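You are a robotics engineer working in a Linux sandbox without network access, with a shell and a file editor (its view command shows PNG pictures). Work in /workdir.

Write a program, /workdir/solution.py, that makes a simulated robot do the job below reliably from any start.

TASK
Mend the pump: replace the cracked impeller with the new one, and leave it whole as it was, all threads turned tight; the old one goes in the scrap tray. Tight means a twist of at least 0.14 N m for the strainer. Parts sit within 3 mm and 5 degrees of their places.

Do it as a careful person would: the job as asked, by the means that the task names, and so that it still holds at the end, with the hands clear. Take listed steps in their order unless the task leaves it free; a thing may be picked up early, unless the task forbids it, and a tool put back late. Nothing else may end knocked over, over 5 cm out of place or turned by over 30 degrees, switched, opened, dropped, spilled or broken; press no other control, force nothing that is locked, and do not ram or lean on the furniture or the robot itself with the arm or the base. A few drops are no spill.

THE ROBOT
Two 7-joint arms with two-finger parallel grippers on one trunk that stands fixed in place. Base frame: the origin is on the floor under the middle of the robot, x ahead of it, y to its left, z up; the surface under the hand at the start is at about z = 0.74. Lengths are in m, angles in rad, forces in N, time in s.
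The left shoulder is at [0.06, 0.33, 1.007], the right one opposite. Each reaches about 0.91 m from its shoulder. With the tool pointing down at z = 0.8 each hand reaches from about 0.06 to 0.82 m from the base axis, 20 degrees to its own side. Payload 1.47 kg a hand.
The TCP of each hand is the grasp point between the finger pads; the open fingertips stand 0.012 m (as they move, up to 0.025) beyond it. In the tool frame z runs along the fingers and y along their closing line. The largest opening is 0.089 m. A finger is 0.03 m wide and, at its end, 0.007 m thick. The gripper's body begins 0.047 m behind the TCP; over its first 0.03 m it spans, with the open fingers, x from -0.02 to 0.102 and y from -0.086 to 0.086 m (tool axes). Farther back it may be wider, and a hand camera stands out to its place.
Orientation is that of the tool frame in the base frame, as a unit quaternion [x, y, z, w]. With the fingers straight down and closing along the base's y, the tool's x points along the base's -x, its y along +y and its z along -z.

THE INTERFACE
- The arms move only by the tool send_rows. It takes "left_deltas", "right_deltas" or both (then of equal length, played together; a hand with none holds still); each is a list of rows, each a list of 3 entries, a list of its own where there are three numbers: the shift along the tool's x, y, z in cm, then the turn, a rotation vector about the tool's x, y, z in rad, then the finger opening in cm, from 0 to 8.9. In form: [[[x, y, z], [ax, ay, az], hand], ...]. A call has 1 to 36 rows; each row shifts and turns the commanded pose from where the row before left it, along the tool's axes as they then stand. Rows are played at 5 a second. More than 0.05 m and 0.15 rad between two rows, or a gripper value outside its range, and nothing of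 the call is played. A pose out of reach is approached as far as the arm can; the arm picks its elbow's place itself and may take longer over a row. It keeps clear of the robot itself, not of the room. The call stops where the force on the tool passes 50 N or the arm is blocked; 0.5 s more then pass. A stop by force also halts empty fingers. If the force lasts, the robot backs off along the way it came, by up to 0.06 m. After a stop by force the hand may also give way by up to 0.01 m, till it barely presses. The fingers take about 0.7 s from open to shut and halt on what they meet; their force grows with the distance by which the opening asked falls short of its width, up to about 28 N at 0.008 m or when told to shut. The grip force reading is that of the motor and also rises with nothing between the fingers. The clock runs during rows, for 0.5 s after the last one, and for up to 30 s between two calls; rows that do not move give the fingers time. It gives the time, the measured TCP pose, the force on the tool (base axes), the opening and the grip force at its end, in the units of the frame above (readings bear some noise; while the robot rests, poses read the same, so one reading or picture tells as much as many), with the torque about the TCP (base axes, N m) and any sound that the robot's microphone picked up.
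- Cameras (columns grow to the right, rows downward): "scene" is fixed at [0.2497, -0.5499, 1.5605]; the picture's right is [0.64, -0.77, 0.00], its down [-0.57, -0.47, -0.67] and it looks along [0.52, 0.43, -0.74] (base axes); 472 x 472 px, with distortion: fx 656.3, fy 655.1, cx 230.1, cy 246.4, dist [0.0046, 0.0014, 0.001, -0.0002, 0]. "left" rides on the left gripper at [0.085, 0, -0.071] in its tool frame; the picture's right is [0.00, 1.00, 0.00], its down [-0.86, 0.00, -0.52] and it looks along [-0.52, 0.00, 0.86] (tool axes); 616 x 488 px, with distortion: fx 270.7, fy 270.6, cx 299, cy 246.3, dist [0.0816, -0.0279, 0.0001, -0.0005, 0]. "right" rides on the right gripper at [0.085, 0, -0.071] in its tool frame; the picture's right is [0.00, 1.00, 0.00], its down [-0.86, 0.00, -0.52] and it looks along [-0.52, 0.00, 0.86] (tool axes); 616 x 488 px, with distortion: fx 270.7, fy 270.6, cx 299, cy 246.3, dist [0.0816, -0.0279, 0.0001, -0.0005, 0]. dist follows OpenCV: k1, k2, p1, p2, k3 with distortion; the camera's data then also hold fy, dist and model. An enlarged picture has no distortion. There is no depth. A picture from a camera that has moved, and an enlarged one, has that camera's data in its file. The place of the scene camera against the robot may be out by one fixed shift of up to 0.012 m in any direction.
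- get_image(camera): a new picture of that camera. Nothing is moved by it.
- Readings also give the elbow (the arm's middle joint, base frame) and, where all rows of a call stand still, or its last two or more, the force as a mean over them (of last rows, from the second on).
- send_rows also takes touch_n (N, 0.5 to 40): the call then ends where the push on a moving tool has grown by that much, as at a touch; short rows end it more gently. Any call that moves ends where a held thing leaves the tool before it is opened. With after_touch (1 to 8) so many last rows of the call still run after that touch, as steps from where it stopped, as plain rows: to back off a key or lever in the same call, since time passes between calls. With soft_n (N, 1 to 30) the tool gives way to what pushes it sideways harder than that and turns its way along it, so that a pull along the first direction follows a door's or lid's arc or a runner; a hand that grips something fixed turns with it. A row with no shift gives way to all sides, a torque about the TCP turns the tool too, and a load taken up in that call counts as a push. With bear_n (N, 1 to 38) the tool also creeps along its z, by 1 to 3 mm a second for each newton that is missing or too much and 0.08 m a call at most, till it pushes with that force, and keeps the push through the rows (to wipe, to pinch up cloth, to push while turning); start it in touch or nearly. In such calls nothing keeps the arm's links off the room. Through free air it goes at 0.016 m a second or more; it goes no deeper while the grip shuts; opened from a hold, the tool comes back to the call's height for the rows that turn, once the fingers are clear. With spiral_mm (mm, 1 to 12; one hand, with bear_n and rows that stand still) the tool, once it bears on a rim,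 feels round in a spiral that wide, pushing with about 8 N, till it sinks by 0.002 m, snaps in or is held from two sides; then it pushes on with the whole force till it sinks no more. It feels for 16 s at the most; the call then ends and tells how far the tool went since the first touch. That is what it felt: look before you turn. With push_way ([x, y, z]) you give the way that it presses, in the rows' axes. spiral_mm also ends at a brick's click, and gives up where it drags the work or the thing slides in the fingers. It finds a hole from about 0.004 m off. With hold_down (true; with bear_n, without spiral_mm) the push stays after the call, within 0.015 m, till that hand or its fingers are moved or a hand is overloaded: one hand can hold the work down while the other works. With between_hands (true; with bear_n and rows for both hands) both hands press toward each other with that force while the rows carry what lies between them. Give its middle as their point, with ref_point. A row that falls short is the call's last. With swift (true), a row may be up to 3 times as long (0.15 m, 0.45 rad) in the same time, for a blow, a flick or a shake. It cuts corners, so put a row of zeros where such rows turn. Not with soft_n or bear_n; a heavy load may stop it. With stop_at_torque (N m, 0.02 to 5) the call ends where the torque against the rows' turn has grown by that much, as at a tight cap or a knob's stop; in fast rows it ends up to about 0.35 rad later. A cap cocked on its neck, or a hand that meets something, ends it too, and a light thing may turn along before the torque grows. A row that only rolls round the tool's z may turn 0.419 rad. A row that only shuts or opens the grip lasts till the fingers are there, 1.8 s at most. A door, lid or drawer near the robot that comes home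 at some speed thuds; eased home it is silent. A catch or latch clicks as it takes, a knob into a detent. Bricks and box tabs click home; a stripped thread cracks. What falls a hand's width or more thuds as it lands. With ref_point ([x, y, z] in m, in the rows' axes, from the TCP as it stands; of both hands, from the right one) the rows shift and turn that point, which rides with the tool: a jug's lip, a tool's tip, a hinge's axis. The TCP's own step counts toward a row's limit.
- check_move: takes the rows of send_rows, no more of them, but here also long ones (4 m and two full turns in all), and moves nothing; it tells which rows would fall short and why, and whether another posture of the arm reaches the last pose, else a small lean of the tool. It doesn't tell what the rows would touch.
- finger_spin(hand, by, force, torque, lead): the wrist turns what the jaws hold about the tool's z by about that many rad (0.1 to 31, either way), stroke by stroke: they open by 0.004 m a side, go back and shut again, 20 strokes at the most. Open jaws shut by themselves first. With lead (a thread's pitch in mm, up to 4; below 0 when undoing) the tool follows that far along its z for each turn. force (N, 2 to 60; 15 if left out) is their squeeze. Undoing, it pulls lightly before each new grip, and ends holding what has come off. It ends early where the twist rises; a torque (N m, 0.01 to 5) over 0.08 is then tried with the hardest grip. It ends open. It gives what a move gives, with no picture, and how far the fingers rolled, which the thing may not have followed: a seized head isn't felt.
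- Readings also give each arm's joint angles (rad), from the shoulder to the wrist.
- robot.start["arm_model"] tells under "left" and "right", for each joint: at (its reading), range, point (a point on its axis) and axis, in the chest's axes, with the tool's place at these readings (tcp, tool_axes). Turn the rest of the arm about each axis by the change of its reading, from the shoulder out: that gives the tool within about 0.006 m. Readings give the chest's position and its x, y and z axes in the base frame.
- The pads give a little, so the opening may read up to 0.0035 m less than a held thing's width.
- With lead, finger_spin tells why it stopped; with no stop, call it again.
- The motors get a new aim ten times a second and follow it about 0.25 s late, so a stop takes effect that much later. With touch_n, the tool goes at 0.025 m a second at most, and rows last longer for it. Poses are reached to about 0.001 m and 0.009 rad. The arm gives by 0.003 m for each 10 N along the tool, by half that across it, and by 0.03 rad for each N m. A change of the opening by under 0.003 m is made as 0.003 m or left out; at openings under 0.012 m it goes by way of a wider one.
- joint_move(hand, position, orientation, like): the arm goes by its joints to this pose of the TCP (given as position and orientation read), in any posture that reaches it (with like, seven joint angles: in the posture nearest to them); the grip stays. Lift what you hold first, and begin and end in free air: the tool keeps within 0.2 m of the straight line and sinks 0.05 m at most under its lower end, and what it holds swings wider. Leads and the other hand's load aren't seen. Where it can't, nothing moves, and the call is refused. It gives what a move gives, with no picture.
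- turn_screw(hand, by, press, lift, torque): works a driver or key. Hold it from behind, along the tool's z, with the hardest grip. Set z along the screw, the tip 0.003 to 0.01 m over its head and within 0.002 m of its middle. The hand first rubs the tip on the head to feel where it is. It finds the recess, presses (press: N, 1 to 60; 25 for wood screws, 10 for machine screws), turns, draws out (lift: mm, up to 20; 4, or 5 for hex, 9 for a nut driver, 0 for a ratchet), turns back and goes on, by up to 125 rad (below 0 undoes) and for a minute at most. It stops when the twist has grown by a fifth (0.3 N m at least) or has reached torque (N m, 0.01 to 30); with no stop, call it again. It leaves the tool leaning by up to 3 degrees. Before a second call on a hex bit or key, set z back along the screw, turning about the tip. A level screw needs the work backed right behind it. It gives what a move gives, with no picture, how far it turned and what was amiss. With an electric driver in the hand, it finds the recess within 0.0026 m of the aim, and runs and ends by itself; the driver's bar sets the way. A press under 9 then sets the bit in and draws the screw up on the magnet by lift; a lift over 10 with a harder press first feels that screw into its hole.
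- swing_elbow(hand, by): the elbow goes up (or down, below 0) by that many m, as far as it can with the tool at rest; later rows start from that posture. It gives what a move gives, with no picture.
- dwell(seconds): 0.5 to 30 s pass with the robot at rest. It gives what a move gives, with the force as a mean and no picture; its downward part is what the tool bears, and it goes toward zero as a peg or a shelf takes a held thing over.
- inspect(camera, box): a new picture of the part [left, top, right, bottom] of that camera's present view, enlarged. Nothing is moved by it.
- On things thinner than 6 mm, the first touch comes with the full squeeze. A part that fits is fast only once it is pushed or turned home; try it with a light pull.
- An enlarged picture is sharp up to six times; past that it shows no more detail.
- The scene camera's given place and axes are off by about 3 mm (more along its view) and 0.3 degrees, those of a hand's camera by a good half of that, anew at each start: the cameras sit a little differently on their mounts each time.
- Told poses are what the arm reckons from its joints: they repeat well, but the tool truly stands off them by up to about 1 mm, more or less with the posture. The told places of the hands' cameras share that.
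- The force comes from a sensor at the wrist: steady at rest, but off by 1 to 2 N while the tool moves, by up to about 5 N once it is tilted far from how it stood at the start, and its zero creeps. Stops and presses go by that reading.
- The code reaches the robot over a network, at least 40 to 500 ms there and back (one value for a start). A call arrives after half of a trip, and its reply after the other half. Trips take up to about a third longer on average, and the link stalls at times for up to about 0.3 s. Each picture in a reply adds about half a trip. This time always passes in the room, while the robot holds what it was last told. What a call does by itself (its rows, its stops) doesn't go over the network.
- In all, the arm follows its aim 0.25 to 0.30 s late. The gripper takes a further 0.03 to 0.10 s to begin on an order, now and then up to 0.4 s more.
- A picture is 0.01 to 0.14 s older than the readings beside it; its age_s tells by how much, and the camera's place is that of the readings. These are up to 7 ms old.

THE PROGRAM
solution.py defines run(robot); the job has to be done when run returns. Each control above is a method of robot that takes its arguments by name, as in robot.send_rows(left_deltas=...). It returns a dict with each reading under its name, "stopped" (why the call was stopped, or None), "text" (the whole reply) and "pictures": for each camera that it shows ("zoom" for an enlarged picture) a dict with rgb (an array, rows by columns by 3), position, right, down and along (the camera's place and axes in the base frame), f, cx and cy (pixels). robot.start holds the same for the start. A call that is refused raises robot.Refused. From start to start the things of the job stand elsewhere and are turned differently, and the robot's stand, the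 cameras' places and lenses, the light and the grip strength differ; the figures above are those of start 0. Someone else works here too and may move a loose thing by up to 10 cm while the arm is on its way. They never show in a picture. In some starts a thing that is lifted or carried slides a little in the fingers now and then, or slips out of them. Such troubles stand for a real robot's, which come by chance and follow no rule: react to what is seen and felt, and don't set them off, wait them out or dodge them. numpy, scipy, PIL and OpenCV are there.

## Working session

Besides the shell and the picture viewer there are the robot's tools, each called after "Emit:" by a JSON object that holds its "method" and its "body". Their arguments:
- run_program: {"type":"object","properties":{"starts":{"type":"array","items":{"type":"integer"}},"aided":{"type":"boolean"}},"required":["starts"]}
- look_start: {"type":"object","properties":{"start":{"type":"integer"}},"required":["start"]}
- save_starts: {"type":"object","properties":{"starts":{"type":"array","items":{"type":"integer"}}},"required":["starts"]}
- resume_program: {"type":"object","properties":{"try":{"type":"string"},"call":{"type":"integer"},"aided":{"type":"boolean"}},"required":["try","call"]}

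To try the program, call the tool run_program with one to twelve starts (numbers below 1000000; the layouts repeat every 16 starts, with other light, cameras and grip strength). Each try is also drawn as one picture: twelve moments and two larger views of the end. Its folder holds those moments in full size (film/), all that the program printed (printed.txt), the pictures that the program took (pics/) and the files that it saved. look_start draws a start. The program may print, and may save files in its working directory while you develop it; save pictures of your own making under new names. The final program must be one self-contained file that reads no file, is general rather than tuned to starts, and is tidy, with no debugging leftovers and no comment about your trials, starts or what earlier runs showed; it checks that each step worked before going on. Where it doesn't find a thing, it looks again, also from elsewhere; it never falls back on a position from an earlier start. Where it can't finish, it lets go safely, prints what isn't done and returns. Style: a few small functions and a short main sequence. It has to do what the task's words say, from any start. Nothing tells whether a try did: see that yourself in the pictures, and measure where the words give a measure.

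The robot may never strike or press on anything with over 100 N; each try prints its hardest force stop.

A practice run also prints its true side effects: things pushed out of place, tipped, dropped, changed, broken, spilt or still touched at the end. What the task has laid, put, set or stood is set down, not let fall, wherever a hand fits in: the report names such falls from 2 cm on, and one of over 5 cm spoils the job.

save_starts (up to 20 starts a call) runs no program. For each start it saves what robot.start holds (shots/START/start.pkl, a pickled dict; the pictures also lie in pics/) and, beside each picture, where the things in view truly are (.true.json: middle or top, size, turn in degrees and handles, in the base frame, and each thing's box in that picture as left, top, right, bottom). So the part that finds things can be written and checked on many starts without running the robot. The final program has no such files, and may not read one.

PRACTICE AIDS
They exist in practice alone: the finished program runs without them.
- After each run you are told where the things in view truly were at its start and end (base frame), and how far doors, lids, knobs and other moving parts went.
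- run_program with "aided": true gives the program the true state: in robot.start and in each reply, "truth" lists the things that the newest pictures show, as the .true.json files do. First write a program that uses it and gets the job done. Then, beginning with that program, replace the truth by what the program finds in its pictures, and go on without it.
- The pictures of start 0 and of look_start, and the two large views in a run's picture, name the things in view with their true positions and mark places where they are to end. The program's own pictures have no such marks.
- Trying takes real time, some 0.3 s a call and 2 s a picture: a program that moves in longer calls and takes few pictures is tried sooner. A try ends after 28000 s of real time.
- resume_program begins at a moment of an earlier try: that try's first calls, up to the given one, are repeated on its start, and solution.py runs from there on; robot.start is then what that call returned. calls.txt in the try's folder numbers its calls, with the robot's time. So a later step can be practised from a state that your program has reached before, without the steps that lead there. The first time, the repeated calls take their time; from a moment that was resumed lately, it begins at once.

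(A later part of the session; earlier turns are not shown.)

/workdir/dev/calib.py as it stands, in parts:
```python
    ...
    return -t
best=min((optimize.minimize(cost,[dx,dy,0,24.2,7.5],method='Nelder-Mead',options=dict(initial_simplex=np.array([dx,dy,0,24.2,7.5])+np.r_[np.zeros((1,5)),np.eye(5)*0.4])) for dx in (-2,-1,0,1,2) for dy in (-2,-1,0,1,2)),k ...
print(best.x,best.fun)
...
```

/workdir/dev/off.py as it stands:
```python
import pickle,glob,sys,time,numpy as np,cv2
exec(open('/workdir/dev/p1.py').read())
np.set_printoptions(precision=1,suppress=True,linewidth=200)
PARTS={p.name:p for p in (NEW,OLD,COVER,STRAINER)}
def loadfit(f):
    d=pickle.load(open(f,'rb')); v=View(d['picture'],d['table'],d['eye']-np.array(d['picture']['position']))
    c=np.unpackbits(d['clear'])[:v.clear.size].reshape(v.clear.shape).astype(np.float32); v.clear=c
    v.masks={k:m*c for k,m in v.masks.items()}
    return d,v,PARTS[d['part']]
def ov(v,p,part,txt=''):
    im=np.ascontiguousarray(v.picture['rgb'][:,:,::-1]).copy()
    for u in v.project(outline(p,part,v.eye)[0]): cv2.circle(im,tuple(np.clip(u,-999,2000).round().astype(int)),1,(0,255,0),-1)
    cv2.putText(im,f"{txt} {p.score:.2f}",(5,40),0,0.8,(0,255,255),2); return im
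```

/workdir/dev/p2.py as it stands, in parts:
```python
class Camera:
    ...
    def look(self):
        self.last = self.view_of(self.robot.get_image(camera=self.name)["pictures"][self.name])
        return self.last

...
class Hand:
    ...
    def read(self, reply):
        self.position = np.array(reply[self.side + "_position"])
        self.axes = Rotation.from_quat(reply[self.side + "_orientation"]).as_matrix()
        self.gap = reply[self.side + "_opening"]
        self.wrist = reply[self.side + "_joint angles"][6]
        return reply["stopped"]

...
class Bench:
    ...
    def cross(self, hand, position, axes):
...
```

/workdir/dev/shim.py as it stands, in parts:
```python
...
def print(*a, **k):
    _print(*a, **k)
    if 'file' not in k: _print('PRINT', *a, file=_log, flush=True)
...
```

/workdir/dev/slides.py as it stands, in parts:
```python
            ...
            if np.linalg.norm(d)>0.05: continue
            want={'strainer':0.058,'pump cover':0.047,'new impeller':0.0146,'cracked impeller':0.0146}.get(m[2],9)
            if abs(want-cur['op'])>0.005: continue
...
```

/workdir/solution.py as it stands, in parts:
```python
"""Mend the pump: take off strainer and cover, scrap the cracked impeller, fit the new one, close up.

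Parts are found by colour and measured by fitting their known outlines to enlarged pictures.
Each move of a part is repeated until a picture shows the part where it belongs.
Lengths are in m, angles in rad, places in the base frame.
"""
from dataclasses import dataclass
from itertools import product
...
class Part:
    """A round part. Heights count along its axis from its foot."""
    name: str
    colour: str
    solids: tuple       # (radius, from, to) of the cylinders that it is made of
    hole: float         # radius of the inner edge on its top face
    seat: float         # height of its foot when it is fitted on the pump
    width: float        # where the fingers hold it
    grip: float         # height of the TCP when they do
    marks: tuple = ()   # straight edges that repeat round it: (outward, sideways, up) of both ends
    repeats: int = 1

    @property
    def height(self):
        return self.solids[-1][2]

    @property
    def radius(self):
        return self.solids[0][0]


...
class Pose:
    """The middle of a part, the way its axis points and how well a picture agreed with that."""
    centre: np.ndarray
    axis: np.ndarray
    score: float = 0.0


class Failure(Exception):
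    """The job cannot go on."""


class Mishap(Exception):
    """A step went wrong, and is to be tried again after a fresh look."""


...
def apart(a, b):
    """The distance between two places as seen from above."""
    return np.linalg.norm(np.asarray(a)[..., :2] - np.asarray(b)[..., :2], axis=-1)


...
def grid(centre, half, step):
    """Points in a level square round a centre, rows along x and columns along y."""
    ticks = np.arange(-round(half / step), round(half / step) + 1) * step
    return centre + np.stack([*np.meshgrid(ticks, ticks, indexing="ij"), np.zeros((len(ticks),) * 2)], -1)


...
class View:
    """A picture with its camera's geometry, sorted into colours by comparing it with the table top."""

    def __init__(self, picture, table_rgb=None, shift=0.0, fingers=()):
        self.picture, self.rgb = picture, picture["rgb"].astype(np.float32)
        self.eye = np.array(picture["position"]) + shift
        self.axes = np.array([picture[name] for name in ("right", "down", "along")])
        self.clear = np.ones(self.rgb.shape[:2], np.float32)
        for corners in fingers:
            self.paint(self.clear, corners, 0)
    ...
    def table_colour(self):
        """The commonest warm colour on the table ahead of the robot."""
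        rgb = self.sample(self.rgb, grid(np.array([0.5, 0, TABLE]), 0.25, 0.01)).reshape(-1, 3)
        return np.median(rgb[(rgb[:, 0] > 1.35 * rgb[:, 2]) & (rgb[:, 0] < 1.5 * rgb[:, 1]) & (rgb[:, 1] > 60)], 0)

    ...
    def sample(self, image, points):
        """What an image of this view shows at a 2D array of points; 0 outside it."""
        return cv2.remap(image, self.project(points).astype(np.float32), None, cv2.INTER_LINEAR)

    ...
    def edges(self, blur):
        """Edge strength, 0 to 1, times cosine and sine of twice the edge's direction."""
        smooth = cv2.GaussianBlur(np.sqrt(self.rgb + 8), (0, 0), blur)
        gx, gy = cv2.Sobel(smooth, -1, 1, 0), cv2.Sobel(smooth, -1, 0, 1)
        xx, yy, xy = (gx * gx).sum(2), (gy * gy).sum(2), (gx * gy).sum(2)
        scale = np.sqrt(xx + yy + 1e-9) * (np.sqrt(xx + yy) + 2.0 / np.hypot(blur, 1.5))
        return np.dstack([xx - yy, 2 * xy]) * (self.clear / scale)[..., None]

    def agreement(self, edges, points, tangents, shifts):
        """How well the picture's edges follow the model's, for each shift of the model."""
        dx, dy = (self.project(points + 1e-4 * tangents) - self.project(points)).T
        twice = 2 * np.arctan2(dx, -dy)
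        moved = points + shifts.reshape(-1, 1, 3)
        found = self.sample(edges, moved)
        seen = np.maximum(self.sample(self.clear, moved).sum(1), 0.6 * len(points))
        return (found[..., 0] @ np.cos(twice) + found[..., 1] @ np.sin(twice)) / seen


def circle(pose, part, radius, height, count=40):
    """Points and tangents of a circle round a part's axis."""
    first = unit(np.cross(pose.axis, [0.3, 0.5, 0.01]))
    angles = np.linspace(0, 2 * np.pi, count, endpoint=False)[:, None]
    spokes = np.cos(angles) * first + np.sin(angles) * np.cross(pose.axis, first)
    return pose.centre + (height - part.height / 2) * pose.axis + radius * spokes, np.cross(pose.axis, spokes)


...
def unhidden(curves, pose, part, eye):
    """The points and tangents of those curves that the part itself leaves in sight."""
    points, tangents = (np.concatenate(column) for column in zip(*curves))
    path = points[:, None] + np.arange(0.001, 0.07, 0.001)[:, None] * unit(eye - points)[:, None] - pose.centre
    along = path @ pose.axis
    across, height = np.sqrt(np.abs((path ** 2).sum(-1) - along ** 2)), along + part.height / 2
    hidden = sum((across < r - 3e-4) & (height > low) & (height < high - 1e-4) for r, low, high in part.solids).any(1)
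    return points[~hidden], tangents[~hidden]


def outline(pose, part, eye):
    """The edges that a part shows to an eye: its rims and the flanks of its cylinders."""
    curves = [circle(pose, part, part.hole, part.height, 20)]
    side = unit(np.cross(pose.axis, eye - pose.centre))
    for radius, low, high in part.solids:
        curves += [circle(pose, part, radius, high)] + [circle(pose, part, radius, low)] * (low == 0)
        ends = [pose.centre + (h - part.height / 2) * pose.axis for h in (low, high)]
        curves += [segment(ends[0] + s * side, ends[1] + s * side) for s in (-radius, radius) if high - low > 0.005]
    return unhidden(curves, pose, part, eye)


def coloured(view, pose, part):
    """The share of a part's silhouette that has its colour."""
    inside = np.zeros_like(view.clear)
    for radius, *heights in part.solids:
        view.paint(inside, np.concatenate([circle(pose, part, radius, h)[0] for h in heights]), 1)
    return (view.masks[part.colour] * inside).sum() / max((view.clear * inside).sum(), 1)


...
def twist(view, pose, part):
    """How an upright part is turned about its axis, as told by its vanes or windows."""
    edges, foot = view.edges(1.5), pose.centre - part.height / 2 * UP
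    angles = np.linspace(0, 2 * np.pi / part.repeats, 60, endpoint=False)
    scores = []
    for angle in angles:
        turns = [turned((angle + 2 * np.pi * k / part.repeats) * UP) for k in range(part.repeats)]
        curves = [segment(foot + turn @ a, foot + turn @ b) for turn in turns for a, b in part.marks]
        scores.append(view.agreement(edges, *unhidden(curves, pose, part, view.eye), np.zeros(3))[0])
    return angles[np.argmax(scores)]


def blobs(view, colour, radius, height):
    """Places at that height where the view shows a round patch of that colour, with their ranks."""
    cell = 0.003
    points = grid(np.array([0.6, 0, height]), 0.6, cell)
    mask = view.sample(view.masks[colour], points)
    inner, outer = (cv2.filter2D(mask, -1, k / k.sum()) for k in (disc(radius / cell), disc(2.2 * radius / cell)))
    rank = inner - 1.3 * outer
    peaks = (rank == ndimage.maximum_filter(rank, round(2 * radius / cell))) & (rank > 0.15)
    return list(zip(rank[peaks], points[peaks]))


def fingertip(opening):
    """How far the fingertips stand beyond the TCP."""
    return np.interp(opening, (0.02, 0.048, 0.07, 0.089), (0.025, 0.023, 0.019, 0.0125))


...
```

```bash
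cd /workdir && cat > dev/p1.py <<'E'
"""Mend the pump: take off strainer and cover, scrap the cracked impeller, fit the new one, close up.

Parts are found by colour and measured by fitting their known outlines to enlarged pictures.
Each move of a part is repeated until a picture shows the part where it belongs. A part that has
been moved or has fallen is searched for, and stood upright again where that is needed.
Lengths are in m, angles in rad, places in the base frame.
"""
from dataclasses import dataclass
from itertools import product

import cv2
import numpy as np
from scipy import ndimage, optimize
from scipy.spatial.transform import Rotation

TABLE = 0.74
UP = np.array([0.0, 0.0, 1.0])


@dataclass(frozen=True)
class Part:
    """A round part. Heights count along its axis from its foot."""
    name: str
    colour: str
    solids: tuple       # (radius, from, to) of the cylinders that it is made of
    rims: tuple         # (radius, height) of its circular edges
    seat: float         # height of its foot when it is fitted on the pump
    width: float        # where the fingers hold it upright
    tips: float         # height of the fingertips when they do
    lying: float        # tilt of its axis when it has fallen on its side
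    marks: tuple = ()   # straight edges that repeat round it: (outward, sideways, up) of both ends
    repeats: int = 1

    @property
    def height(self):
        return max(height for _, height in self.rims)

    @property
    def radius(self):
        return self.solids[0][0]


IMPELLER = dict(solids=((0.0181, 0, 0.003), (0.0075, 0.003, 0.023)),
                rims=((0.0181, 0), (0.0033, 0), (0.0181, 0.003), (0.0075, 0.023), (0.0033, 0.023)),
                seat=TABLE + 0.128, width=0.015, tips=0.015, lying=2.0,
                marks=tuple(((0.009, s, 0.012), (0.017, s, 0.012)) for s in (-0.001, 0.001)), repeats=6)
NEW = Part("new impeller", "white", **IMPELLER)
OLD = Part("cracked impeller", "brown", **IMPELLER)
COVER = Part("pump cover", "blue", solids=((0.0243, 0, 0.033),),
             rims=((0.0243, 0), (0.0205, 0), (0.0243, 0.033), (0.01, 0.033)),
             seat=TABLE + 0.122, width=0.048, tips=0.011, lying=np.pi / 2,
             marks=tuple(((0.024, s, 0.008), (0.024, s, 0.015)) for s in (-0.0045, 0.0045)), repeats=8)
STRAINER = Part("strainer", "black", solids=((0.029, 0, 0.0503), (0.0152, 0.0503, 0.0635)),
                rims=((0.029, 0), (0.026, 0), (0.029, 0.013), (0.029, 0.0503), (0.0152, 0.0635), (0.0135, 0.065)),
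                seat=TABLE + 0.110, width=0.058, tips=0.0145, lying=np.pi / 2)


@dataclass
class Pose:
    """The middle of a part, the way its axis points and how well a picture agreed with that."""
    centre: np.ndarray
    axis: np.ndarray
    score: float = 0.0

    @property
    def tilt(self):
        return np.arccos(np.clip(self.axis[2], -1, 1))


class Failure(Exception):
    """The job cannot go on."""


class Mishap(Exception):
    """A step went wrong, and is to be tried again after a fresh look."""


# ---------------------------------------------------------------- geometry

def unit(vector):
    return vector / np.linalg.norm(vector, axis=-1, keepdims=True)


def apart(a, b):
    """The distance between two places as seen from above."""
    return np.linalg.norm(np.asarray(a)[..., :2] - np.asarray(b)[..., :2], axis=-1)


def at_height(place, height):
    return np.array([place[0], place[1], height])


def turned(rotation_vector):
    return Rotation.from_rotvec(rotation_vector).as_matrix()


def turn_between(first, second):
    """The rotation vector from one set of axes to another, in the first."""
    return Rotation.from_matrix(first.T @ second).as_rotvec()


def wrapped(angle, period=2 * np.pi):
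    return (angle + period / 2) % period - period / 2


def grid(centre, half, step):
    """Points in a level square round a centre, rows along x and columns along y."""
    ticks = np.arange(-round(half / step), round(half / step) + 1) * step
    return centre + np.stack([*np.meshgrid(ticks, ticks, indexing="ij"), np.zeros((len(ticks),) * 2)], -1)


def disc(radius):
    return cv2.getStructuringElement(cv2.MORPH_ELLIPSE, (2 * round(radius) + 1,) * 2)


def circle(pose, part, radius, height):
    """Points and tangents of a circle round a part's axis."""
    first = unit(np.cross(pose.axis, [0.3, 0.5, 0.01]))
    angles = np.linspace(0, 2 * np.pi, 16 + round(1000 * radius), endpoint=False)[:, None]
    spokes = np.cos(angles) * first + np.sin(angles) * np.cross(pose.axis, first)
    return pose.centre + (height - part.height / 2) * pose.axis + radius * spokes, np.cross(pose.axis, spokes)


def segment(start, end):
    return np.linspace(start, end, 10), np.tile(unit(end - start), (10, 1))


def hull(part, pose):
    """Points on all rims of a part."""
    return np.concatenate([circle(pose, part, *rim)[0] for rim in part.rims])


def ground(part, pose):
    """The height of a part's lowest point."""
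    return hull(part, pose)[:, 2].min()


def resting(part, place, level):
    """The poses in which a part can rest at a place on a surface: upright, upside down or on its side."""
    side = turned([0, part.lying, 0]) @ UP
    axes = [UP, -UP] + [turned(angle * UP) @ side for angle in np.linspace(0, 2 * np.pi, 24, endpoint=False)]
    return [Pose(at_height(place, level - ground(part, Pose(0 * UP, axis))), axis) for axis in axes]


def fingertip(opening):
    """How far the fingertips stand beyond the TCP."""
    return np.interp(opening, (0.02, 0.048, 0.07, 0.089), (0.025, 0.023, 0.019, 0.0125))


def gripper_boxes(opening):
    """Pads, fingers, knuckles and palm in the tool frame, each as its spans along x, y and z."""
    gap, tip = opening / 2 - 0.002, fingertip(opening) + 0.002
    links = ((0.0165, 0.012, 0.0, 0.016), (0.0165, 0.019, 0.014, 0.045), (0.018, 0.04, 0.045, 0.08))
    return [((-x, x), sorted((side * gap, side * (gap + y))), (tip - top, tip - low))
            for x, y, low, top in links for side in (-1, 1)] + [((-0.02, 0.024), (-0.06, 0.06), (-0.09, -0.047))]


def hand_shape(opening):
    """Points all through the gripper, its camera and the wrist, in the tool frame."""
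    camera, wrist = ((0.02, 0.104), (-0.02, 0.02), (-0.11, -0.055)), ((-0.06, 0.045), (-0.05, 0.05), (-0.25, -0.095))
    spans = [[np.linspace(low, high, int((high - low) / 0.012) + 2) for low, high in box]
             for box in gripper_boxes(opening) + [camera, wrist]]
    return np.concatenate([np.stack(np.meshgrid(*span), -1).reshape(-1, 3) for span in spans])


# ---------------------------------------------------------------- seeing

class View:
    """A picture with its camera's geometry, sorted into colours by comparing it with the table top."""

    def __init__(self, picture, table_rgb=None, shift=0.0, fingers=()):
        self.picture, self.rgb = picture, picture["rgb"].astype(np.float32)
        self.eye = np.array(picture["position"]) + shift
        self.axes = np.array([picture[name] for name in ("right", "down", "along")])
        self.clear = np.ones(self.rgb.shape[:2], np.float32)
        for corners in fingers:
            self.paint(self.clear, corners, 0)
        self.table_rgb = self.table_colour() if table_rgb is None else table_rgb
        smooth = cv2.GaussianBlur(self.rgb, (0, 0), 0.8)
        red, green, blue = np.log((smooth + 3) / (self.table_rgb + 3)).transpose(2, 0, 1)
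        warm, cold, light = red - green, blue - green, green
        grey = (np.abs(warm + 0.1) < 0.17) & (cold > 0.14) & (cold < 0.55)
        blue = (warm < -0.3) & (cold > 0.4)
        masks = {"table": (np.abs(warm) < 0.09) & (cold > -0.35) & (cold < 0.13) & (np.abs(light) < 0.45),
                 "white": grey & (light > -0.55),
                 "black": (light < -0.65) & (warm < 0.25) & ~blue & ((cold > 0) | (light < -1.5)),
                 "brown": (light < -0.4) & (np.abs(warm) < 0.3) & (cold < -0.15),
                 "blue": blue,
                 "red": warm > 0.55}
        self.masks = {name: mask * self.clear for name, mask in masks.items()}

    def table_colour(self):
        """The commonest warm colour on the table ahead of the robot."""
        rgb = self.sample(self.rgb, grid(np.array([0.5, 0, TABLE]), 0.25, 0.01)).reshape(-1, 3)
        return np.median(rgb[(rgb[:, 0] > 1.35 * rgb[:, 2]) & (rgb[:, 0] < 1.5 * rgb[:, 1]) & (rgb[:, 1] > 60)], 0)

    def project(self, points):
        p = self.picture
        x, y, z = np.moveaxis((points - self.eye) @ self.axes.T, -1, 0)
        x, y = x / np.maximum(z, 1e-3), y / np.maximum(z, 1e-3)
        k1, k2 = p.get("dist", (0, 0))[:2]
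        r2 = np.minimum(x * x + y * y, 2.5)
        scale = 1 + k1 * r2 + k2 * r2 * r2
        return np.stack([p["cx"] + p["f"] * x * scale, p["cy"] + p.get("fy", p["f"]) * y * scale], -1)

    def sample(self, image, points):
        """What an image of this view shows at a 2D array of points; 0 outside it."""
        return cv2.remap(image, self.project(points).astype(np.float32), None, cv2.INTER_LINEAR)

    def paint(self, image, corners, value):
        pixels = np.clip(self.project(corners), -5000, 5000).round().astype(np.int32)
        cv2.fillConvexPoly(image, cv2.convexHull(pixels), value)

    def edges(self, blur):
        """Edge strength, 0 to 1, times cosine and sine of twice the edge's direction."""
        smooth = cv2.GaussianBlur(np.sqrt(self.rgb + 8), (0, 0), blur)
        gx, gy = cv2.Sobel(smooth, -1, 1, 0), cv2.Sobel(smooth, -1, 0, 1)
        xx, yy, xy = (gx * gx).sum(2), (gy * gy).sum(2), (gx * gy).sum(2)
        scale = np.sqrt(xx + yy + 1e-9) * (np.sqrt(xx + yy) + 2.0 / np.hypot(blur, 1.5))
        return np.dstack([xx - yy, 2 * xy]) * (self.clear / scale)[..., None]

    def agreement(self, edges, points, tangents, shifts):
        """How well the picture's edges follow the model's, for each shift of the model."""
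        dx, dy = (self.project(points + 1e-4 * tangents) - self.project(points)).T
        twice = 2 * np.arctan2(dx, -dy)
        moved = points + shifts.reshape(-1, 1, 3)
        found = self.sample(edges, moved)
        seen = np.maximum(self.sample(self.clear, moved).sum(1), 0.6 * len(points))
        return (found[..., 0] @ np.cos(twice) + found[..., 1] @ np.sin(twice)) / seen


def unhidden(curves, pose, part, eye):
    """The points and tangents of those curves that the part itself leaves in sight."""
    points, tangents = (np.concatenate(column) for column in zip(*curves))
    path = points[:, None] + np.arange(0.001, 0.07, 0.001)[:, None] * unit(eye - points)[:, None] - pose.centre
    along = path @ pose.axis
    across, height = np.sqrt(np.abs((path ** 2).sum(-1) - along ** 2)), along + part.height / 2
    hidden = sum((across < r - 3e-4) & (height > low) & (height < high - 1e-4) for r, low, high in part.solids).any(1)
    return points[~hidden], tangents[~hidden]


def outline(pose, part, eye):
    """The edges that a part shows to an eye: its rims and the flanks of its cylinders."""
    curves = [circle(pose, part, *rim) for rim in part.rims]
    sight = eye - pose.centre
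    toward = sight - (sight @ pose.axis) * pose.axis
    for radius, low, high in part.solids:
        if high - low > 0.005 and np.linalg.norm(toward) > radius:
            angle = np.arccos(radius / np.linalg.norm(toward))
            for side in (turned(sign * angle * pose.axis) @ unit(toward) for sign in (-1, 1)):
                ends = [pose.centre + radius * side + (h - part.height / 2) * pose.axis for h in (low, high)]
                curves.append(segment(*ends))
    return unhidden(curves, pose, part, eye)


def coloured(view, pose, part):
    """The share of a part's silhouette that has its colour."""
    inside = np.zeros_like(view.clear)
    for radius, *heights in part.solids:
        view.paint(inside, np.concatenate([circle(pose, part, radius, h)[0] for h in heights]), 1)
    return (view.masks[part.colour] * inside).sum() / max((view.clear * inside).sum(), 1)


def refine(view, edges, part, pose, step):
    """The pose nearby, in all five of its freedoms, that agrees best with the edges."""
    points, tangents = outline(pose, part, view.eye)
    first = unit(np.cross(pose.axis, [0.3, 0.5, 0.01]))
    shifts = step * np.array([view.axes[0], view.axes[1], 3 * unit(pose.centre - view.eye)])
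    turns = step / 0.015 * np.array([first, np.cross(pose.axis, first)])

    def cost(change):
        turn = turned(change[3:] @ turns)
        moved = pose.centre + (points - pose.centre) @ turn.T
        return 0.002 * np.abs(change[2:]).sum() - view.agreement(edges, moved, tangents @ turn.T, change[:3] @ shifts)[0]

    options = {"initial_simplex": np.eye(6, 5, -1), "xatol": 0.1, "fatol": 0.002, "maxfev": 250}
    best = optimize.minimize(cost, np.zeros(5), method="Nelder-Mead", options=options)
    return Pose(pose.centre + best.x[:3] @ shifts, turned(best.x[3:] @ turns) @ pose.axis, -best.fun)


def fit(view, part, guesses, spread):
    """Of the guessed poses, each shifted level by up to spread and refined, the one that suits the picture best."""
    pixel = (guesses[0].centre - view.eye) @ view.axes[2] / view.picture["f"]
    edges, shifts = view.edges(max(1.0, 0.001 / pixel)), grid(np.zeros(3), spread, 0.002).reshape(-1, 3)
    found = []
    for guess in guesses:
        scores = view.agreement(edges, *outline(guess, part, view.eye), shifts)
        found.append(Pose(guess.centre + shifts[scores.argmax()], guess.axis, scores.max()))
    for step, count in ((0.001, 10), (0.0005, 4), (0.00025, 3)):
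        edges = view.edges(max(1.0, step / pixel))
        found = [refine(view, edges, part, pose, step) for pose in sorted(found, key=lambda pose: -pose.score)[:count]]
    for pose in found:
        pose.score *= min(1.0, coloured(view, pose, part) / 0.5)
    return max(found, key=lambda pose: pose.score)


def twist(view, pose, part):
    """How an upright part is turned about its axis, as told by its vanes or windows."""
    edges, foot = view.edges(1.5), pose.centre - part.height / 2 * pose.axis
    angles = np.linspace(0, 2 * np.pi / part.repeats, 60, endpoint=False)
    scores = []
    for angle in angles:
        turns = [turned((angle + 2 * np.pi * k / part.repeats) * UP) for k in range(part.repeats)]
        curves = [segment(foot + turn @ a, foot + turn @ b) for turn in turns for a, b in part.marks]
        scores.append(view.agreement(edges, *unhidden(curves, pose, part, view.eye), np.zeros(3))[0])
    return angles[np.argmax(scores)]


def blobs(view, colour, radius, height):
    """Places at that height where the view shows a round patch of that colour, with their ranks."""
    cell = 0.003
    points = grid(np.array([0.6, 0, height]), 0.6, cell)
    mask = view.sample(view.masks[colour], points)
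    inner, outer = (cv2.filter2D(mask, -1, k / k.sum()) for k in (disc(radius / cell), disc(2.2 * radius / cell)))
    rank = inner - 1.3 * outer
    peaks = (rank == ndimage.maximum_filter(rank, round(2 * radius / cell))) & (rank > 0.15)
    return list(zip(rank[peaks], points[peaks]))
E
cat > dev/t3.py <<'E'
exec(open('/workdir/dev/off.py').read())
import collections
for run in sys.argv[1:]:
    res=collections.defaultdict(list); t0=time.time(); n=0
    for f in sorted(glob.glob(run+'/fit*.pkl'))[:24]:
        d,v,part=loadfit(f); t=d['truth']
        if not t or np.linalg.norm(d['found'][0]-t['centre'])>0.02: continue
        g=Pose(*d['guesses'][0]); n+=1
        p=fit(v,part,[Pose(g.centre+z*UP,UP) for z in(-.004,.004,.008)]+resting(part,g.centre,ground(part,g)),0.025)
        true=np.array(t['centre'],float); true[2]=t['foot_top_z'][0]+part.height/2
        e=(p.centre-true); far=np.linalg.norm(p.centre-v.eye)>0.25
        if abs(np.degrees(p.tilt)-t['tilt'])>(12 if far else 3): print('  BAD',f,part.name,far,f"{p.score:.2f} tilt {np.degrees(p.tilt):.0f} true {t['tilt']}")
        elif not far: res[part.name[:3]].append([p.score*100,np.degrees(p.tilt),e[2]*1e3])
    print(run[5:],' '.join(f"{k}: s{np.min(r,0)[0]:.0f}-{np.max(r,0)[0]:.0f} t{np.max(r,0)[1]:.1f} z{np.min(r,0)[2]:.1f}..{np.max(r,0)[2]:.1f} |" for k,r in res.items()),f"{(time.time()-t0)/n:.1f}s")
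E
python3 dev/t3.py runs/011_start13 runs/012_start24 runs/010_start0 runs/011_start4 runs/012_start17 runs/012_start22 runs/011_start12
```

```text
011_start13 str: s65-73 t0.5 z-2.2..-1.7 | pum: s87-88 t0.2 z-3.5..-3.3 | cra: s65-71 t1.0 z-4.2..-4.1 | new: s66-75 t0.8 z-3.9..-3.4 | 0.7s
012_start24 str: s67-75 t0.5 z-1.5..-0.8 | pum: s86-88 t1.1 z-2.6..-2.1 | cra: s70-74 t0.9 z-2.4..-2.4 | new: s74-76 t0.7 z-3.1..-2.4 | 0.7s
010_start0 str: s65-72 t0.5 z0.5..1.0 | pum: s86-87 t0.5 z-0.5..-0.2 | cra: s66-70 t1.7 z-0.9..0.8 | new: s76-78 t0.6 z-0.9..-0.4 | 0.6s
011_start4 str: s72-84 t179.9 z-3.0..-1.7 | pum: s87-89 t0.6 z-3.5..-3.1 | cra: s69-71 t1.4 z-2.9..-2.6 | new: s62-80 t0.9 z-4.0..-3.1 | 0.6s
012_start17 str: s67-74 t0.6 z-2.4..-1.9 | pum: s86-88 t0.4 z-3.5..-3.0 | cra: s59-70 t0.9 z-3.8..-2.7 | new: s68-74 t0.8 z-3.4..-3.3 | 0.6s
012_start22 str: s69-76 t0.5 z2.4..3.1 | pum: s84-86 t0.8 z0.8..1.8 | cra: s67-75 t1.0 z0.3..0.4 | new: s71-80 t0.6 z-0.6..1.4 | 0.6s
011_start12 str: s69-74 t0.4 z3.2..4.1 | pum: s88-89 t0.7 z2.3..2.6 | cra: s72-72 t1.1 z1.4..1.5 | new: s71-80 t1.0 z-1.1..2.5 | 0.6s
```

```bash
cd /workdir && cat dev/p1.py
```

```text
"""Mend the pump: take off strainer and cover, scrap the cracked impeller, fit the new one, close up.

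Parts are found by colour and measured by fitting their known outlines to enlarged pictures.
Each move of a part is repeated until a picture shows the part where it belongs. A part that has
been moved or has fallen is searched for, and stood upright again where that is needed.
Lengths are in m, angles in rad, places in the base frame.
"""
from dataclasses import dataclass
from itertools import product

import cv2
import numpy as np
from scipy import ndimage, optimize
from scipy.spatial.transform import Rotation

TABLE = 0.74
UP = np.array([0.0, 0.0, 1.0])


@dataclass(frozen=True)
class Part:
    """A round part. Heights count along its axis from its foot."""
    name: str
    colour: str
    solids: tuple       # (radius, from, to) of the cylinders that it is made of
    rims: tuple         # (radius, height) of its circular edges
    seat: float         # height of its foot when it is fitted on the pump
    width: float        # where the fingers hold it upright
    tips: float         # height of the fingertips when they do
    lying: float        # tilt of its axis when it has fallen on its side
    marks: tuple = ()   # straight edges that repeat round it: (outward, sideways, up) of both ends
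    repeats: int = 1

    @property
    def height(self):
        return max(height for _, height in self.rims)

    @property
    def radius(self):
        return self.solids[0][0]


IMPELLER = dict(solids=((0.0181, 0, 0.003), (0.0075, 0.003, 0.023)),
                rims=((0.0181, 0), (0.0033, 0), (0.0181, 0.003), (0.0075, 0.023), (0.0033, 0.023)),
                seat=TABLE + 0.128, width=0.015, tips=0.015, lying=2.0,
                marks=tuple(((0.009, s, 0.012), (0.017, s, 0.012)) for s in (-0.001, 0.001)), repeats=6)
NEW = Part("new impeller", "white", **IMPELLER)
OLD = Part("cracked impeller", "brown", **IMPELLER)
COVER = Part("pump cover", "blue", solids=((0.0243, 0, 0.033),),
             rims=((0.0243, 0), (0.0205, 0), (0.0243, 0.033), (0.01, 0.033)),
             seat=TABLE + 0.122, width=0.048, tips=0.011, lying=np.pi / 2,
             marks=tuple(((0.024, s, 0.008), (0.024, s, 0.015)) for s in (-0.0045, 0.0045)), repeats=8)
STRAINER = Part("strainer", "black", solids=((0.029, 0, 0.0503), (0.0152, 0.0503, 0.0635)),
                rims=((0.029, 0), (0.026, 0), (0.029, 0.013), (0.029, 0.0503), (0.0152, 0.0635), (0.0135, 0.065)),
                seat=TABLE + 0.110, width=0.058, tips=0.0145, lying=np.pi / 2)


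@dataclass
class Pose:
    """The middle of a part, the way its axis points and how well a picture agreed with that."""
    centre: np.ndarray
    axis: np.ndarray
    score: float = 0.0

    @property
    def tilt(self):
        return np.arccos(np.clip(self.axis[2], -1, 1))


class Failure(Exception):
    """The job cannot go on."""


class Mishap(Exception):
    """A step went wrong, and is to be tried again after a fresh look."""


# ---------------------------------------------------------------- geometry

def unit(vector):
    return vector / np.linalg.norm(vector, axis=-1, keepdims=True)


def apart(a, b):
    """The distance between two places as seen from above."""
    return np.linalg.norm(np.asarray(a)[..., :2] - np.asarray(b)[..., :2], axis=-1)


def at_height(place, height):
    return np.array([place[0], place[1], height])


def turned(rotation_vector):
    return Rotation.from_rotvec(rotation_vector).as_matrix()


def turn_between(first, second):
    """The rotation vector from one set of axes to another, in the first."""
    return Rotation.from_matrix(first.T @ second).as_rotvec()


def wrapped(angle, period=2 * np.pi):
    return (angle + period / 2) % period - period / 2


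def grid(centre, half, step):
    """Points in a level square round a centre, rows along x and columns along y."""
    ticks = np.arange(-round(half / step), round(half / step) + 1) * step
    return centre + np.stack([*np.meshgrid(ticks, ticks, indexing="ij"), np.zeros((len(ticks),) * 2)], -1)


def disc(radius):
    return cv2.getStructuringElement(cv2.MORPH_ELLIPSE, (2 * round(radius) + 1,) * 2)


def circle(pose, part, radius, height):
    """Points and tangents of a circle round a part's axis."""
    first = unit(np.cross(pose.axis, [0.3, 0.5, 0.01]))
    angles = np.linspace(0, 2 * np.pi, 16 + round(1000 * radius), endpoint=False)[:, None]
    spokes = np.cos(angles) * first + np.sin(angles) * np.cross(pose.axis, first)
    return pose.centre + (height - part.height / 2) * pose.axis + radius * spokes, np.cross(pose.axis, spokes)


def segment(start, end):
    return np.linspace(start, end, 10), np.tile(unit(end - start), (10, 1))


def hull(part, pose):
    """Points on all rims of a part."""
    return np.concatenate([circle(pose, part, *rim)[0] for rim in part.rims])


def ground(part, pose):
    """The height of a part's lowest point."""
    return hull(part, pose)[:, 2].min()


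def resting(part, place, level):
    """The poses in which a part can rest at a place on a surface: upright, upside down or on its side."""
    side = turned([0, part.lying, 0]) @ UP
    axes = [UP, -UP] + [turned(angle * UP) @ side for angle in np.linspace(0, 2 * np.pi, 24, endpoint=False)]
    return [Pose(at_height(place, level - ground(part, Pose(0 * UP, axis))), axis) for axis in axes]


def fingertip(opening):
    """How far the fingertips stand beyond the TCP."""
    return np.interp(opening, (0.02, 0.048, 0.07, 0.089), (0.025, 0.023, 0.019, 0.0125))


def gripper_boxes(opening):
    """Pads, fingers, knuckles and palm in the tool frame, each as its spans along x, y and z."""
    gap, tip = opening / 2 - 0.002, fingertip(opening) + 0.002
    links = ((0.0165, 0.012, 0.0, 0.016), (0.0165, 0.019, 0.014, 0.045), (0.018, 0.04, 0.045, 0.08))
    return [((-x, x), sorted((side * gap, side * (gap + y))), (tip - top, tip - low))
            for x, y, low, top in links for side in (-1, 1)] + [((-0.02, 0.024), (-0.06, 0.06), (-0.09, -0.047))]


def hand_shape(opening):
    """Points all through the gripper, its camera and the wrist, in the tool frame."""
    camera, wrist = ((0.02, 0.104), (-0.02, 0.02), (-0.11, -0.055)), ((-0.06, 0.045), (-0.05, 0.05), (-0.25, -0.095))
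    spans = [[np.linspace(low, high, int((high - low) / 0.012) + 2) for low, high in box]
             for box in gripper_boxes(opening) + [camera, wrist]]
    return np.concatenate([np.stack(np.meshgrid(*span), -1).reshape(-1, 3) for span in spans])


# ---------------------------------------------------------------- seeing

class View:
    """A picture with its camera's geometry, sorted into colours by comparing it with the table top."""

    def __init__(self, picture, table_rgb=None, shift=0.0, fingers=()):
        self.picture, self.rgb = picture, picture["rgb"].astype(np.float32)
        self.eye = np.array(picture["position"]) + shift
        self.axes = np.array([picture[name] for name in ("right", "down", "along")])
        self.clear = np.ones(self.rgb.shape[:2], np.float32)
        for corners in fingers:
            self.paint(self.clear, corners, 0)
        self.table_rgb = self.table_colour() if table_rgb is None else table_rgb
        smooth = cv2.GaussianBlur(self.rgb, (0, 0), 0.8)
        red, green, blue = np.log((smooth + 3) / (self.table_rgb + 3)).transpose(2, 0, 1)
        warm, cold, light = red - green, blue - green, green
        grey = (np.abs(warm + 0.1) < 0.17) & (cold > 0.14) & (cold < 0.55)
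        blue = (warm < -0.3) & (cold > 0.4)
        masks = {"table": (np.abs(warm) < 0.09) & (cold > -0.35) & (cold < 0.13) & (np.abs(light) < 0.45),
                 "white": grey & (light > -0.55),
                 "black": (light < -0.65) & (warm < 0.25) & ~blue & ((cold > 0) | (light < -1.5)),
                 "brown": (light < -0.4) & (np.abs(warm) < 0.3) & (cold < -0.15),
                 "blue": blue,
                 "red": warm > 0.55}
        self.masks = {name: mask * self.clear for name, mask in masks.items()}

    def table_colour(self):
        """The commonest warm colour on the table ahead of the robot."""
        rgb = self.sample(self.rgb, grid(np.array([0.5, 0, TABLE]), 0.25, 0.01)).reshape(-1, 3)
        return np.median(rgb[(rgb[:, 0] > 1.35 * rgb[:, 2]) & (rgb[:, 0] < 1.5 * rgb[:, 1]) & (rgb[:, 1] > 60)], 0)

    def project(self, points):
        p = self.picture
        x, y, z = np.moveaxis((points - self.eye) @ self.axes.T, -1, 0)
        x, y = x / np.maximum(z, 1e-3), y / np.maximum(z, 1e-3)
        k1, k2 = p.get("dist", (0, 0))[:2]
        r2 = np.minimum(x * x + y * y, 2.5)
        scale = 1 + k1 * r2 + k2 * r2 * r2
        return np.stack([p["cx"] + p["f"] * x * scale, p["cy"] + p.get("fy", p["f"]) * y * scale], -1)

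    def sample(self, image, points):
        """What an image of this view shows at a 2D array of points; 0 outside it."""
        return cv2.remap(image, self.project(points).astype(np.float32), None, cv2.INTER_LINEAR)

    def paint(self, image, corners, value):
        pixels = np.clip(self.project(corners), -5000, 5000).round().astype(np.int32)
        cv2.fillConvexPoly(image, cv2.convexHull(pixels), value)

    def edges(self, blur):
        """Edge strength, 0 to 1, times cosine and sine of twice the edge's direction."""
        smooth = cv2.GaussianBlur(np.sqrt(self.rgb + 8), (0, 0), blur)
        gx, gy = cv2.Sobel(smooth, -1, 1, 0), cv2.Sobel(smooth, -1, 0, 1)
        xx, yy, xy = (gx * gx).sum(2), (gy * gy).sum(2), (gx * gy).sum(2)
        scale = np.sqrt(xx + yy + 1e-9) * (np.sqrt(xx + yy) + 2.0 / np.hypot(blur, 1.5))
        return np.dstack([xx - yy, 2 * xy]) * (self.clear / scale)[..., None]

    def agreement(self, edges, points, tangents, shifts):
        """How well the picture's edges follow the model's, for each shift of the model."""
        dx, dy = (self.project(points + 1e-4 * tangents) - self.project(points)).T
        twice = 2 * np.arctan2(dx, -dy)
        moved = points + shifts.reshape(-1, 1, 3)
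        found = self.sample(edges, moved)
        seen = np.maximum(self.sample(self.clear, moved).sum(1), 0.6 * len(points))
        return (found[..., 0] @ np.cos(twice) + found[..., 1] @ np.sin(twice)) / seen


def unhidden(curves, pose, part, eye):
    """The points and tangents of those curves that the part itself leaves in sight."""
    points, tangents = (np.concatenate(column) for column in zip(*curves))
    path = points[:, None] + np.arange(0.001, 0.07, 0.001)[:, None] * unit(eye - points)[:, None] - pose.centre
    along = path @ pose.axis
    across, height = np.sqrt(np.abs((path ** 2).sum(-1) - along ** 2)), along + part.height / 2
    hidden = sum((across < r - 3e-4) & (height > low) & (height < high - 1e-4) for r, low, high in part.solids).any(1)
    return points[~hidden], tangents[~hidden]


def outline(pose, part, eye):
    """The edges that a part shows to an eye: its rims and the flanks of its cylinders."""
    curves = [circle(pose, part, *rim) for rim in part.rims]
    sight = eye - pose.centre
    toward = sight - (sight @ pose.axis) * pose.axis
    for radius, low, high in part.solids:
        if high - low > 0.005 and np.linalg.norm(toward) > radius:
            angle = np.arccos(radius / np.linalg.norm(toward))
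            for side in (turned(sign * angle * pose.axis) @ unit(toward) for sign in (-1, 1)):
                ends = [pose.centre + radius * side + (h - part.height / 2) * pose.axis for h in (low, high)]
                curves.append(segment(*ends))
    return unhidden(curves, pose, part, eye)


def coloured(view, pose, part):
    """The share of a part's silhouette that has its colour."""
    inside = np.zeros_like(view.clear)
    for radius, *heights in part.solids:
        view.paint(inside, np.concatenate([circle(pose, part, radius, h)[0] for h in heights]), 1)
    return (view.masks[part.colour] * inside).sum() / max((view.clear * inside).sum(), 1)


def refine(view, edges, part, pose, step):
    """The pose nearby, in all five of its freedoms, that agrees best with the edges."""
    points, tangents = outline(pose, part, view.eye)
    first = unit(np.cross(pose.axis, [0.3, 0.5, 0.01]))
    shifts = step * np.array([view.axes[0], view.axes[1], 3 * unit(pose.centre - view.eye)])
    turns = step / 0.015 * np.array([first, np.cross(pose.axis, first)])

    def cost(change):
        turn = turned(change[3:] @ turns)
        moved = pose.centre + (points - pose.centre) @ turn.T
        return 0.002 * np.abs(change[2:]).sum() - view.agreement(edges, moved, tangents @ turn.T, change[:3] @ shifts)[0]

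    options = {"initial_simplex": np.eye(6, 5, -1), "xatol": 0.1, "fatol": 0.002, "maxfev": 250}
    best = optimize.minimize(cost, np.zeros(5), method="Nelder-Mead", options=options)
    return Pose(pose.centre + best.x[:3] @ shifts, turned(best.x[3:] @ turns) @ pose.axis, -best.fun)


def fit(view, part, guesses, spread):
    """Of the guessed poses, each shifted level by up to spread and refined, the one that suits the picture best."""
    pixel = (guesses[0].centre - view.eye) @ view.axes[2] / view.picture["f"]
    edges, shifts = view.edges(max(1.0, 0.001 / pixel)), grid(np.zeros(3), spread, 0.002).reshape(-1, 3)
    found = []
    for guess in guesses:
        scores = view.agreement(edges, *outline(guess, part, view.eye), shifts)
        found.append(Pose(guess.centre + shifts[scores.argmax()], guess.axis, scores.max()))
    for step, count in ((0.001, 10), (0.0005, 4), (0.00025, 3)):
        edges = view.edges(max(1.0, step / pixel))
        found = [refine(view, edges, part, pose, step) for pose in sorted(found, key=lambda pose: -pose.score)[:count]]
    for pose in found:
        pose.score *= min(1.0, coloured(view, pose, part) / 0.5)
    return max(found, key=lambda pose: pose.score)


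def twist(view, pose, part):
    """How an upright part is turned about its axis, as told by its vanes or windows."""
    edges, foot = view.edges(1.5), pose.centre - part.height / 2 * pose.axis
    angles = np.linspace(0, 2 * np.pi / part.repeats, 60, endpoint=False)
    scores = []
    for angle in angles:
        turns = [turned((angle + 2 * np.pi * k / part.repeats) * UP) for k in range(part.repeats)]
        curves = [segment(foot + turn @ a, foot + turn @ b) for turn in turns for a, b in part.marks]
        scores.append(view.agreement(edges, *unhidden(curves, pose, part, view.eye), np.zeros(3))[0])
    return angles[np.argmax(scores)]


def blobs(view, colour, radius, height):
    """Places at that height where the view shows a round patch of that colour, with their ranks."""
    cell = 0.003
    points = grid(np.array([0.6, 0, height]), 0.6, cell)
    mask = view.sample(view.masks[colour], points)
    inner, outer = (cv2.filter2D(mask, -1, k / k.sum()) for k in (disc(radius / cell), disc(2.2 * radius / cell)))
    rank = inner - 1.3 * outer
    peaks = (rank == ndimage.maximum_filter(rank, round(2 * radius / cell))) & (rank > 0.15)
    return list(zip(rank[peaks], points[peaks]))
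```

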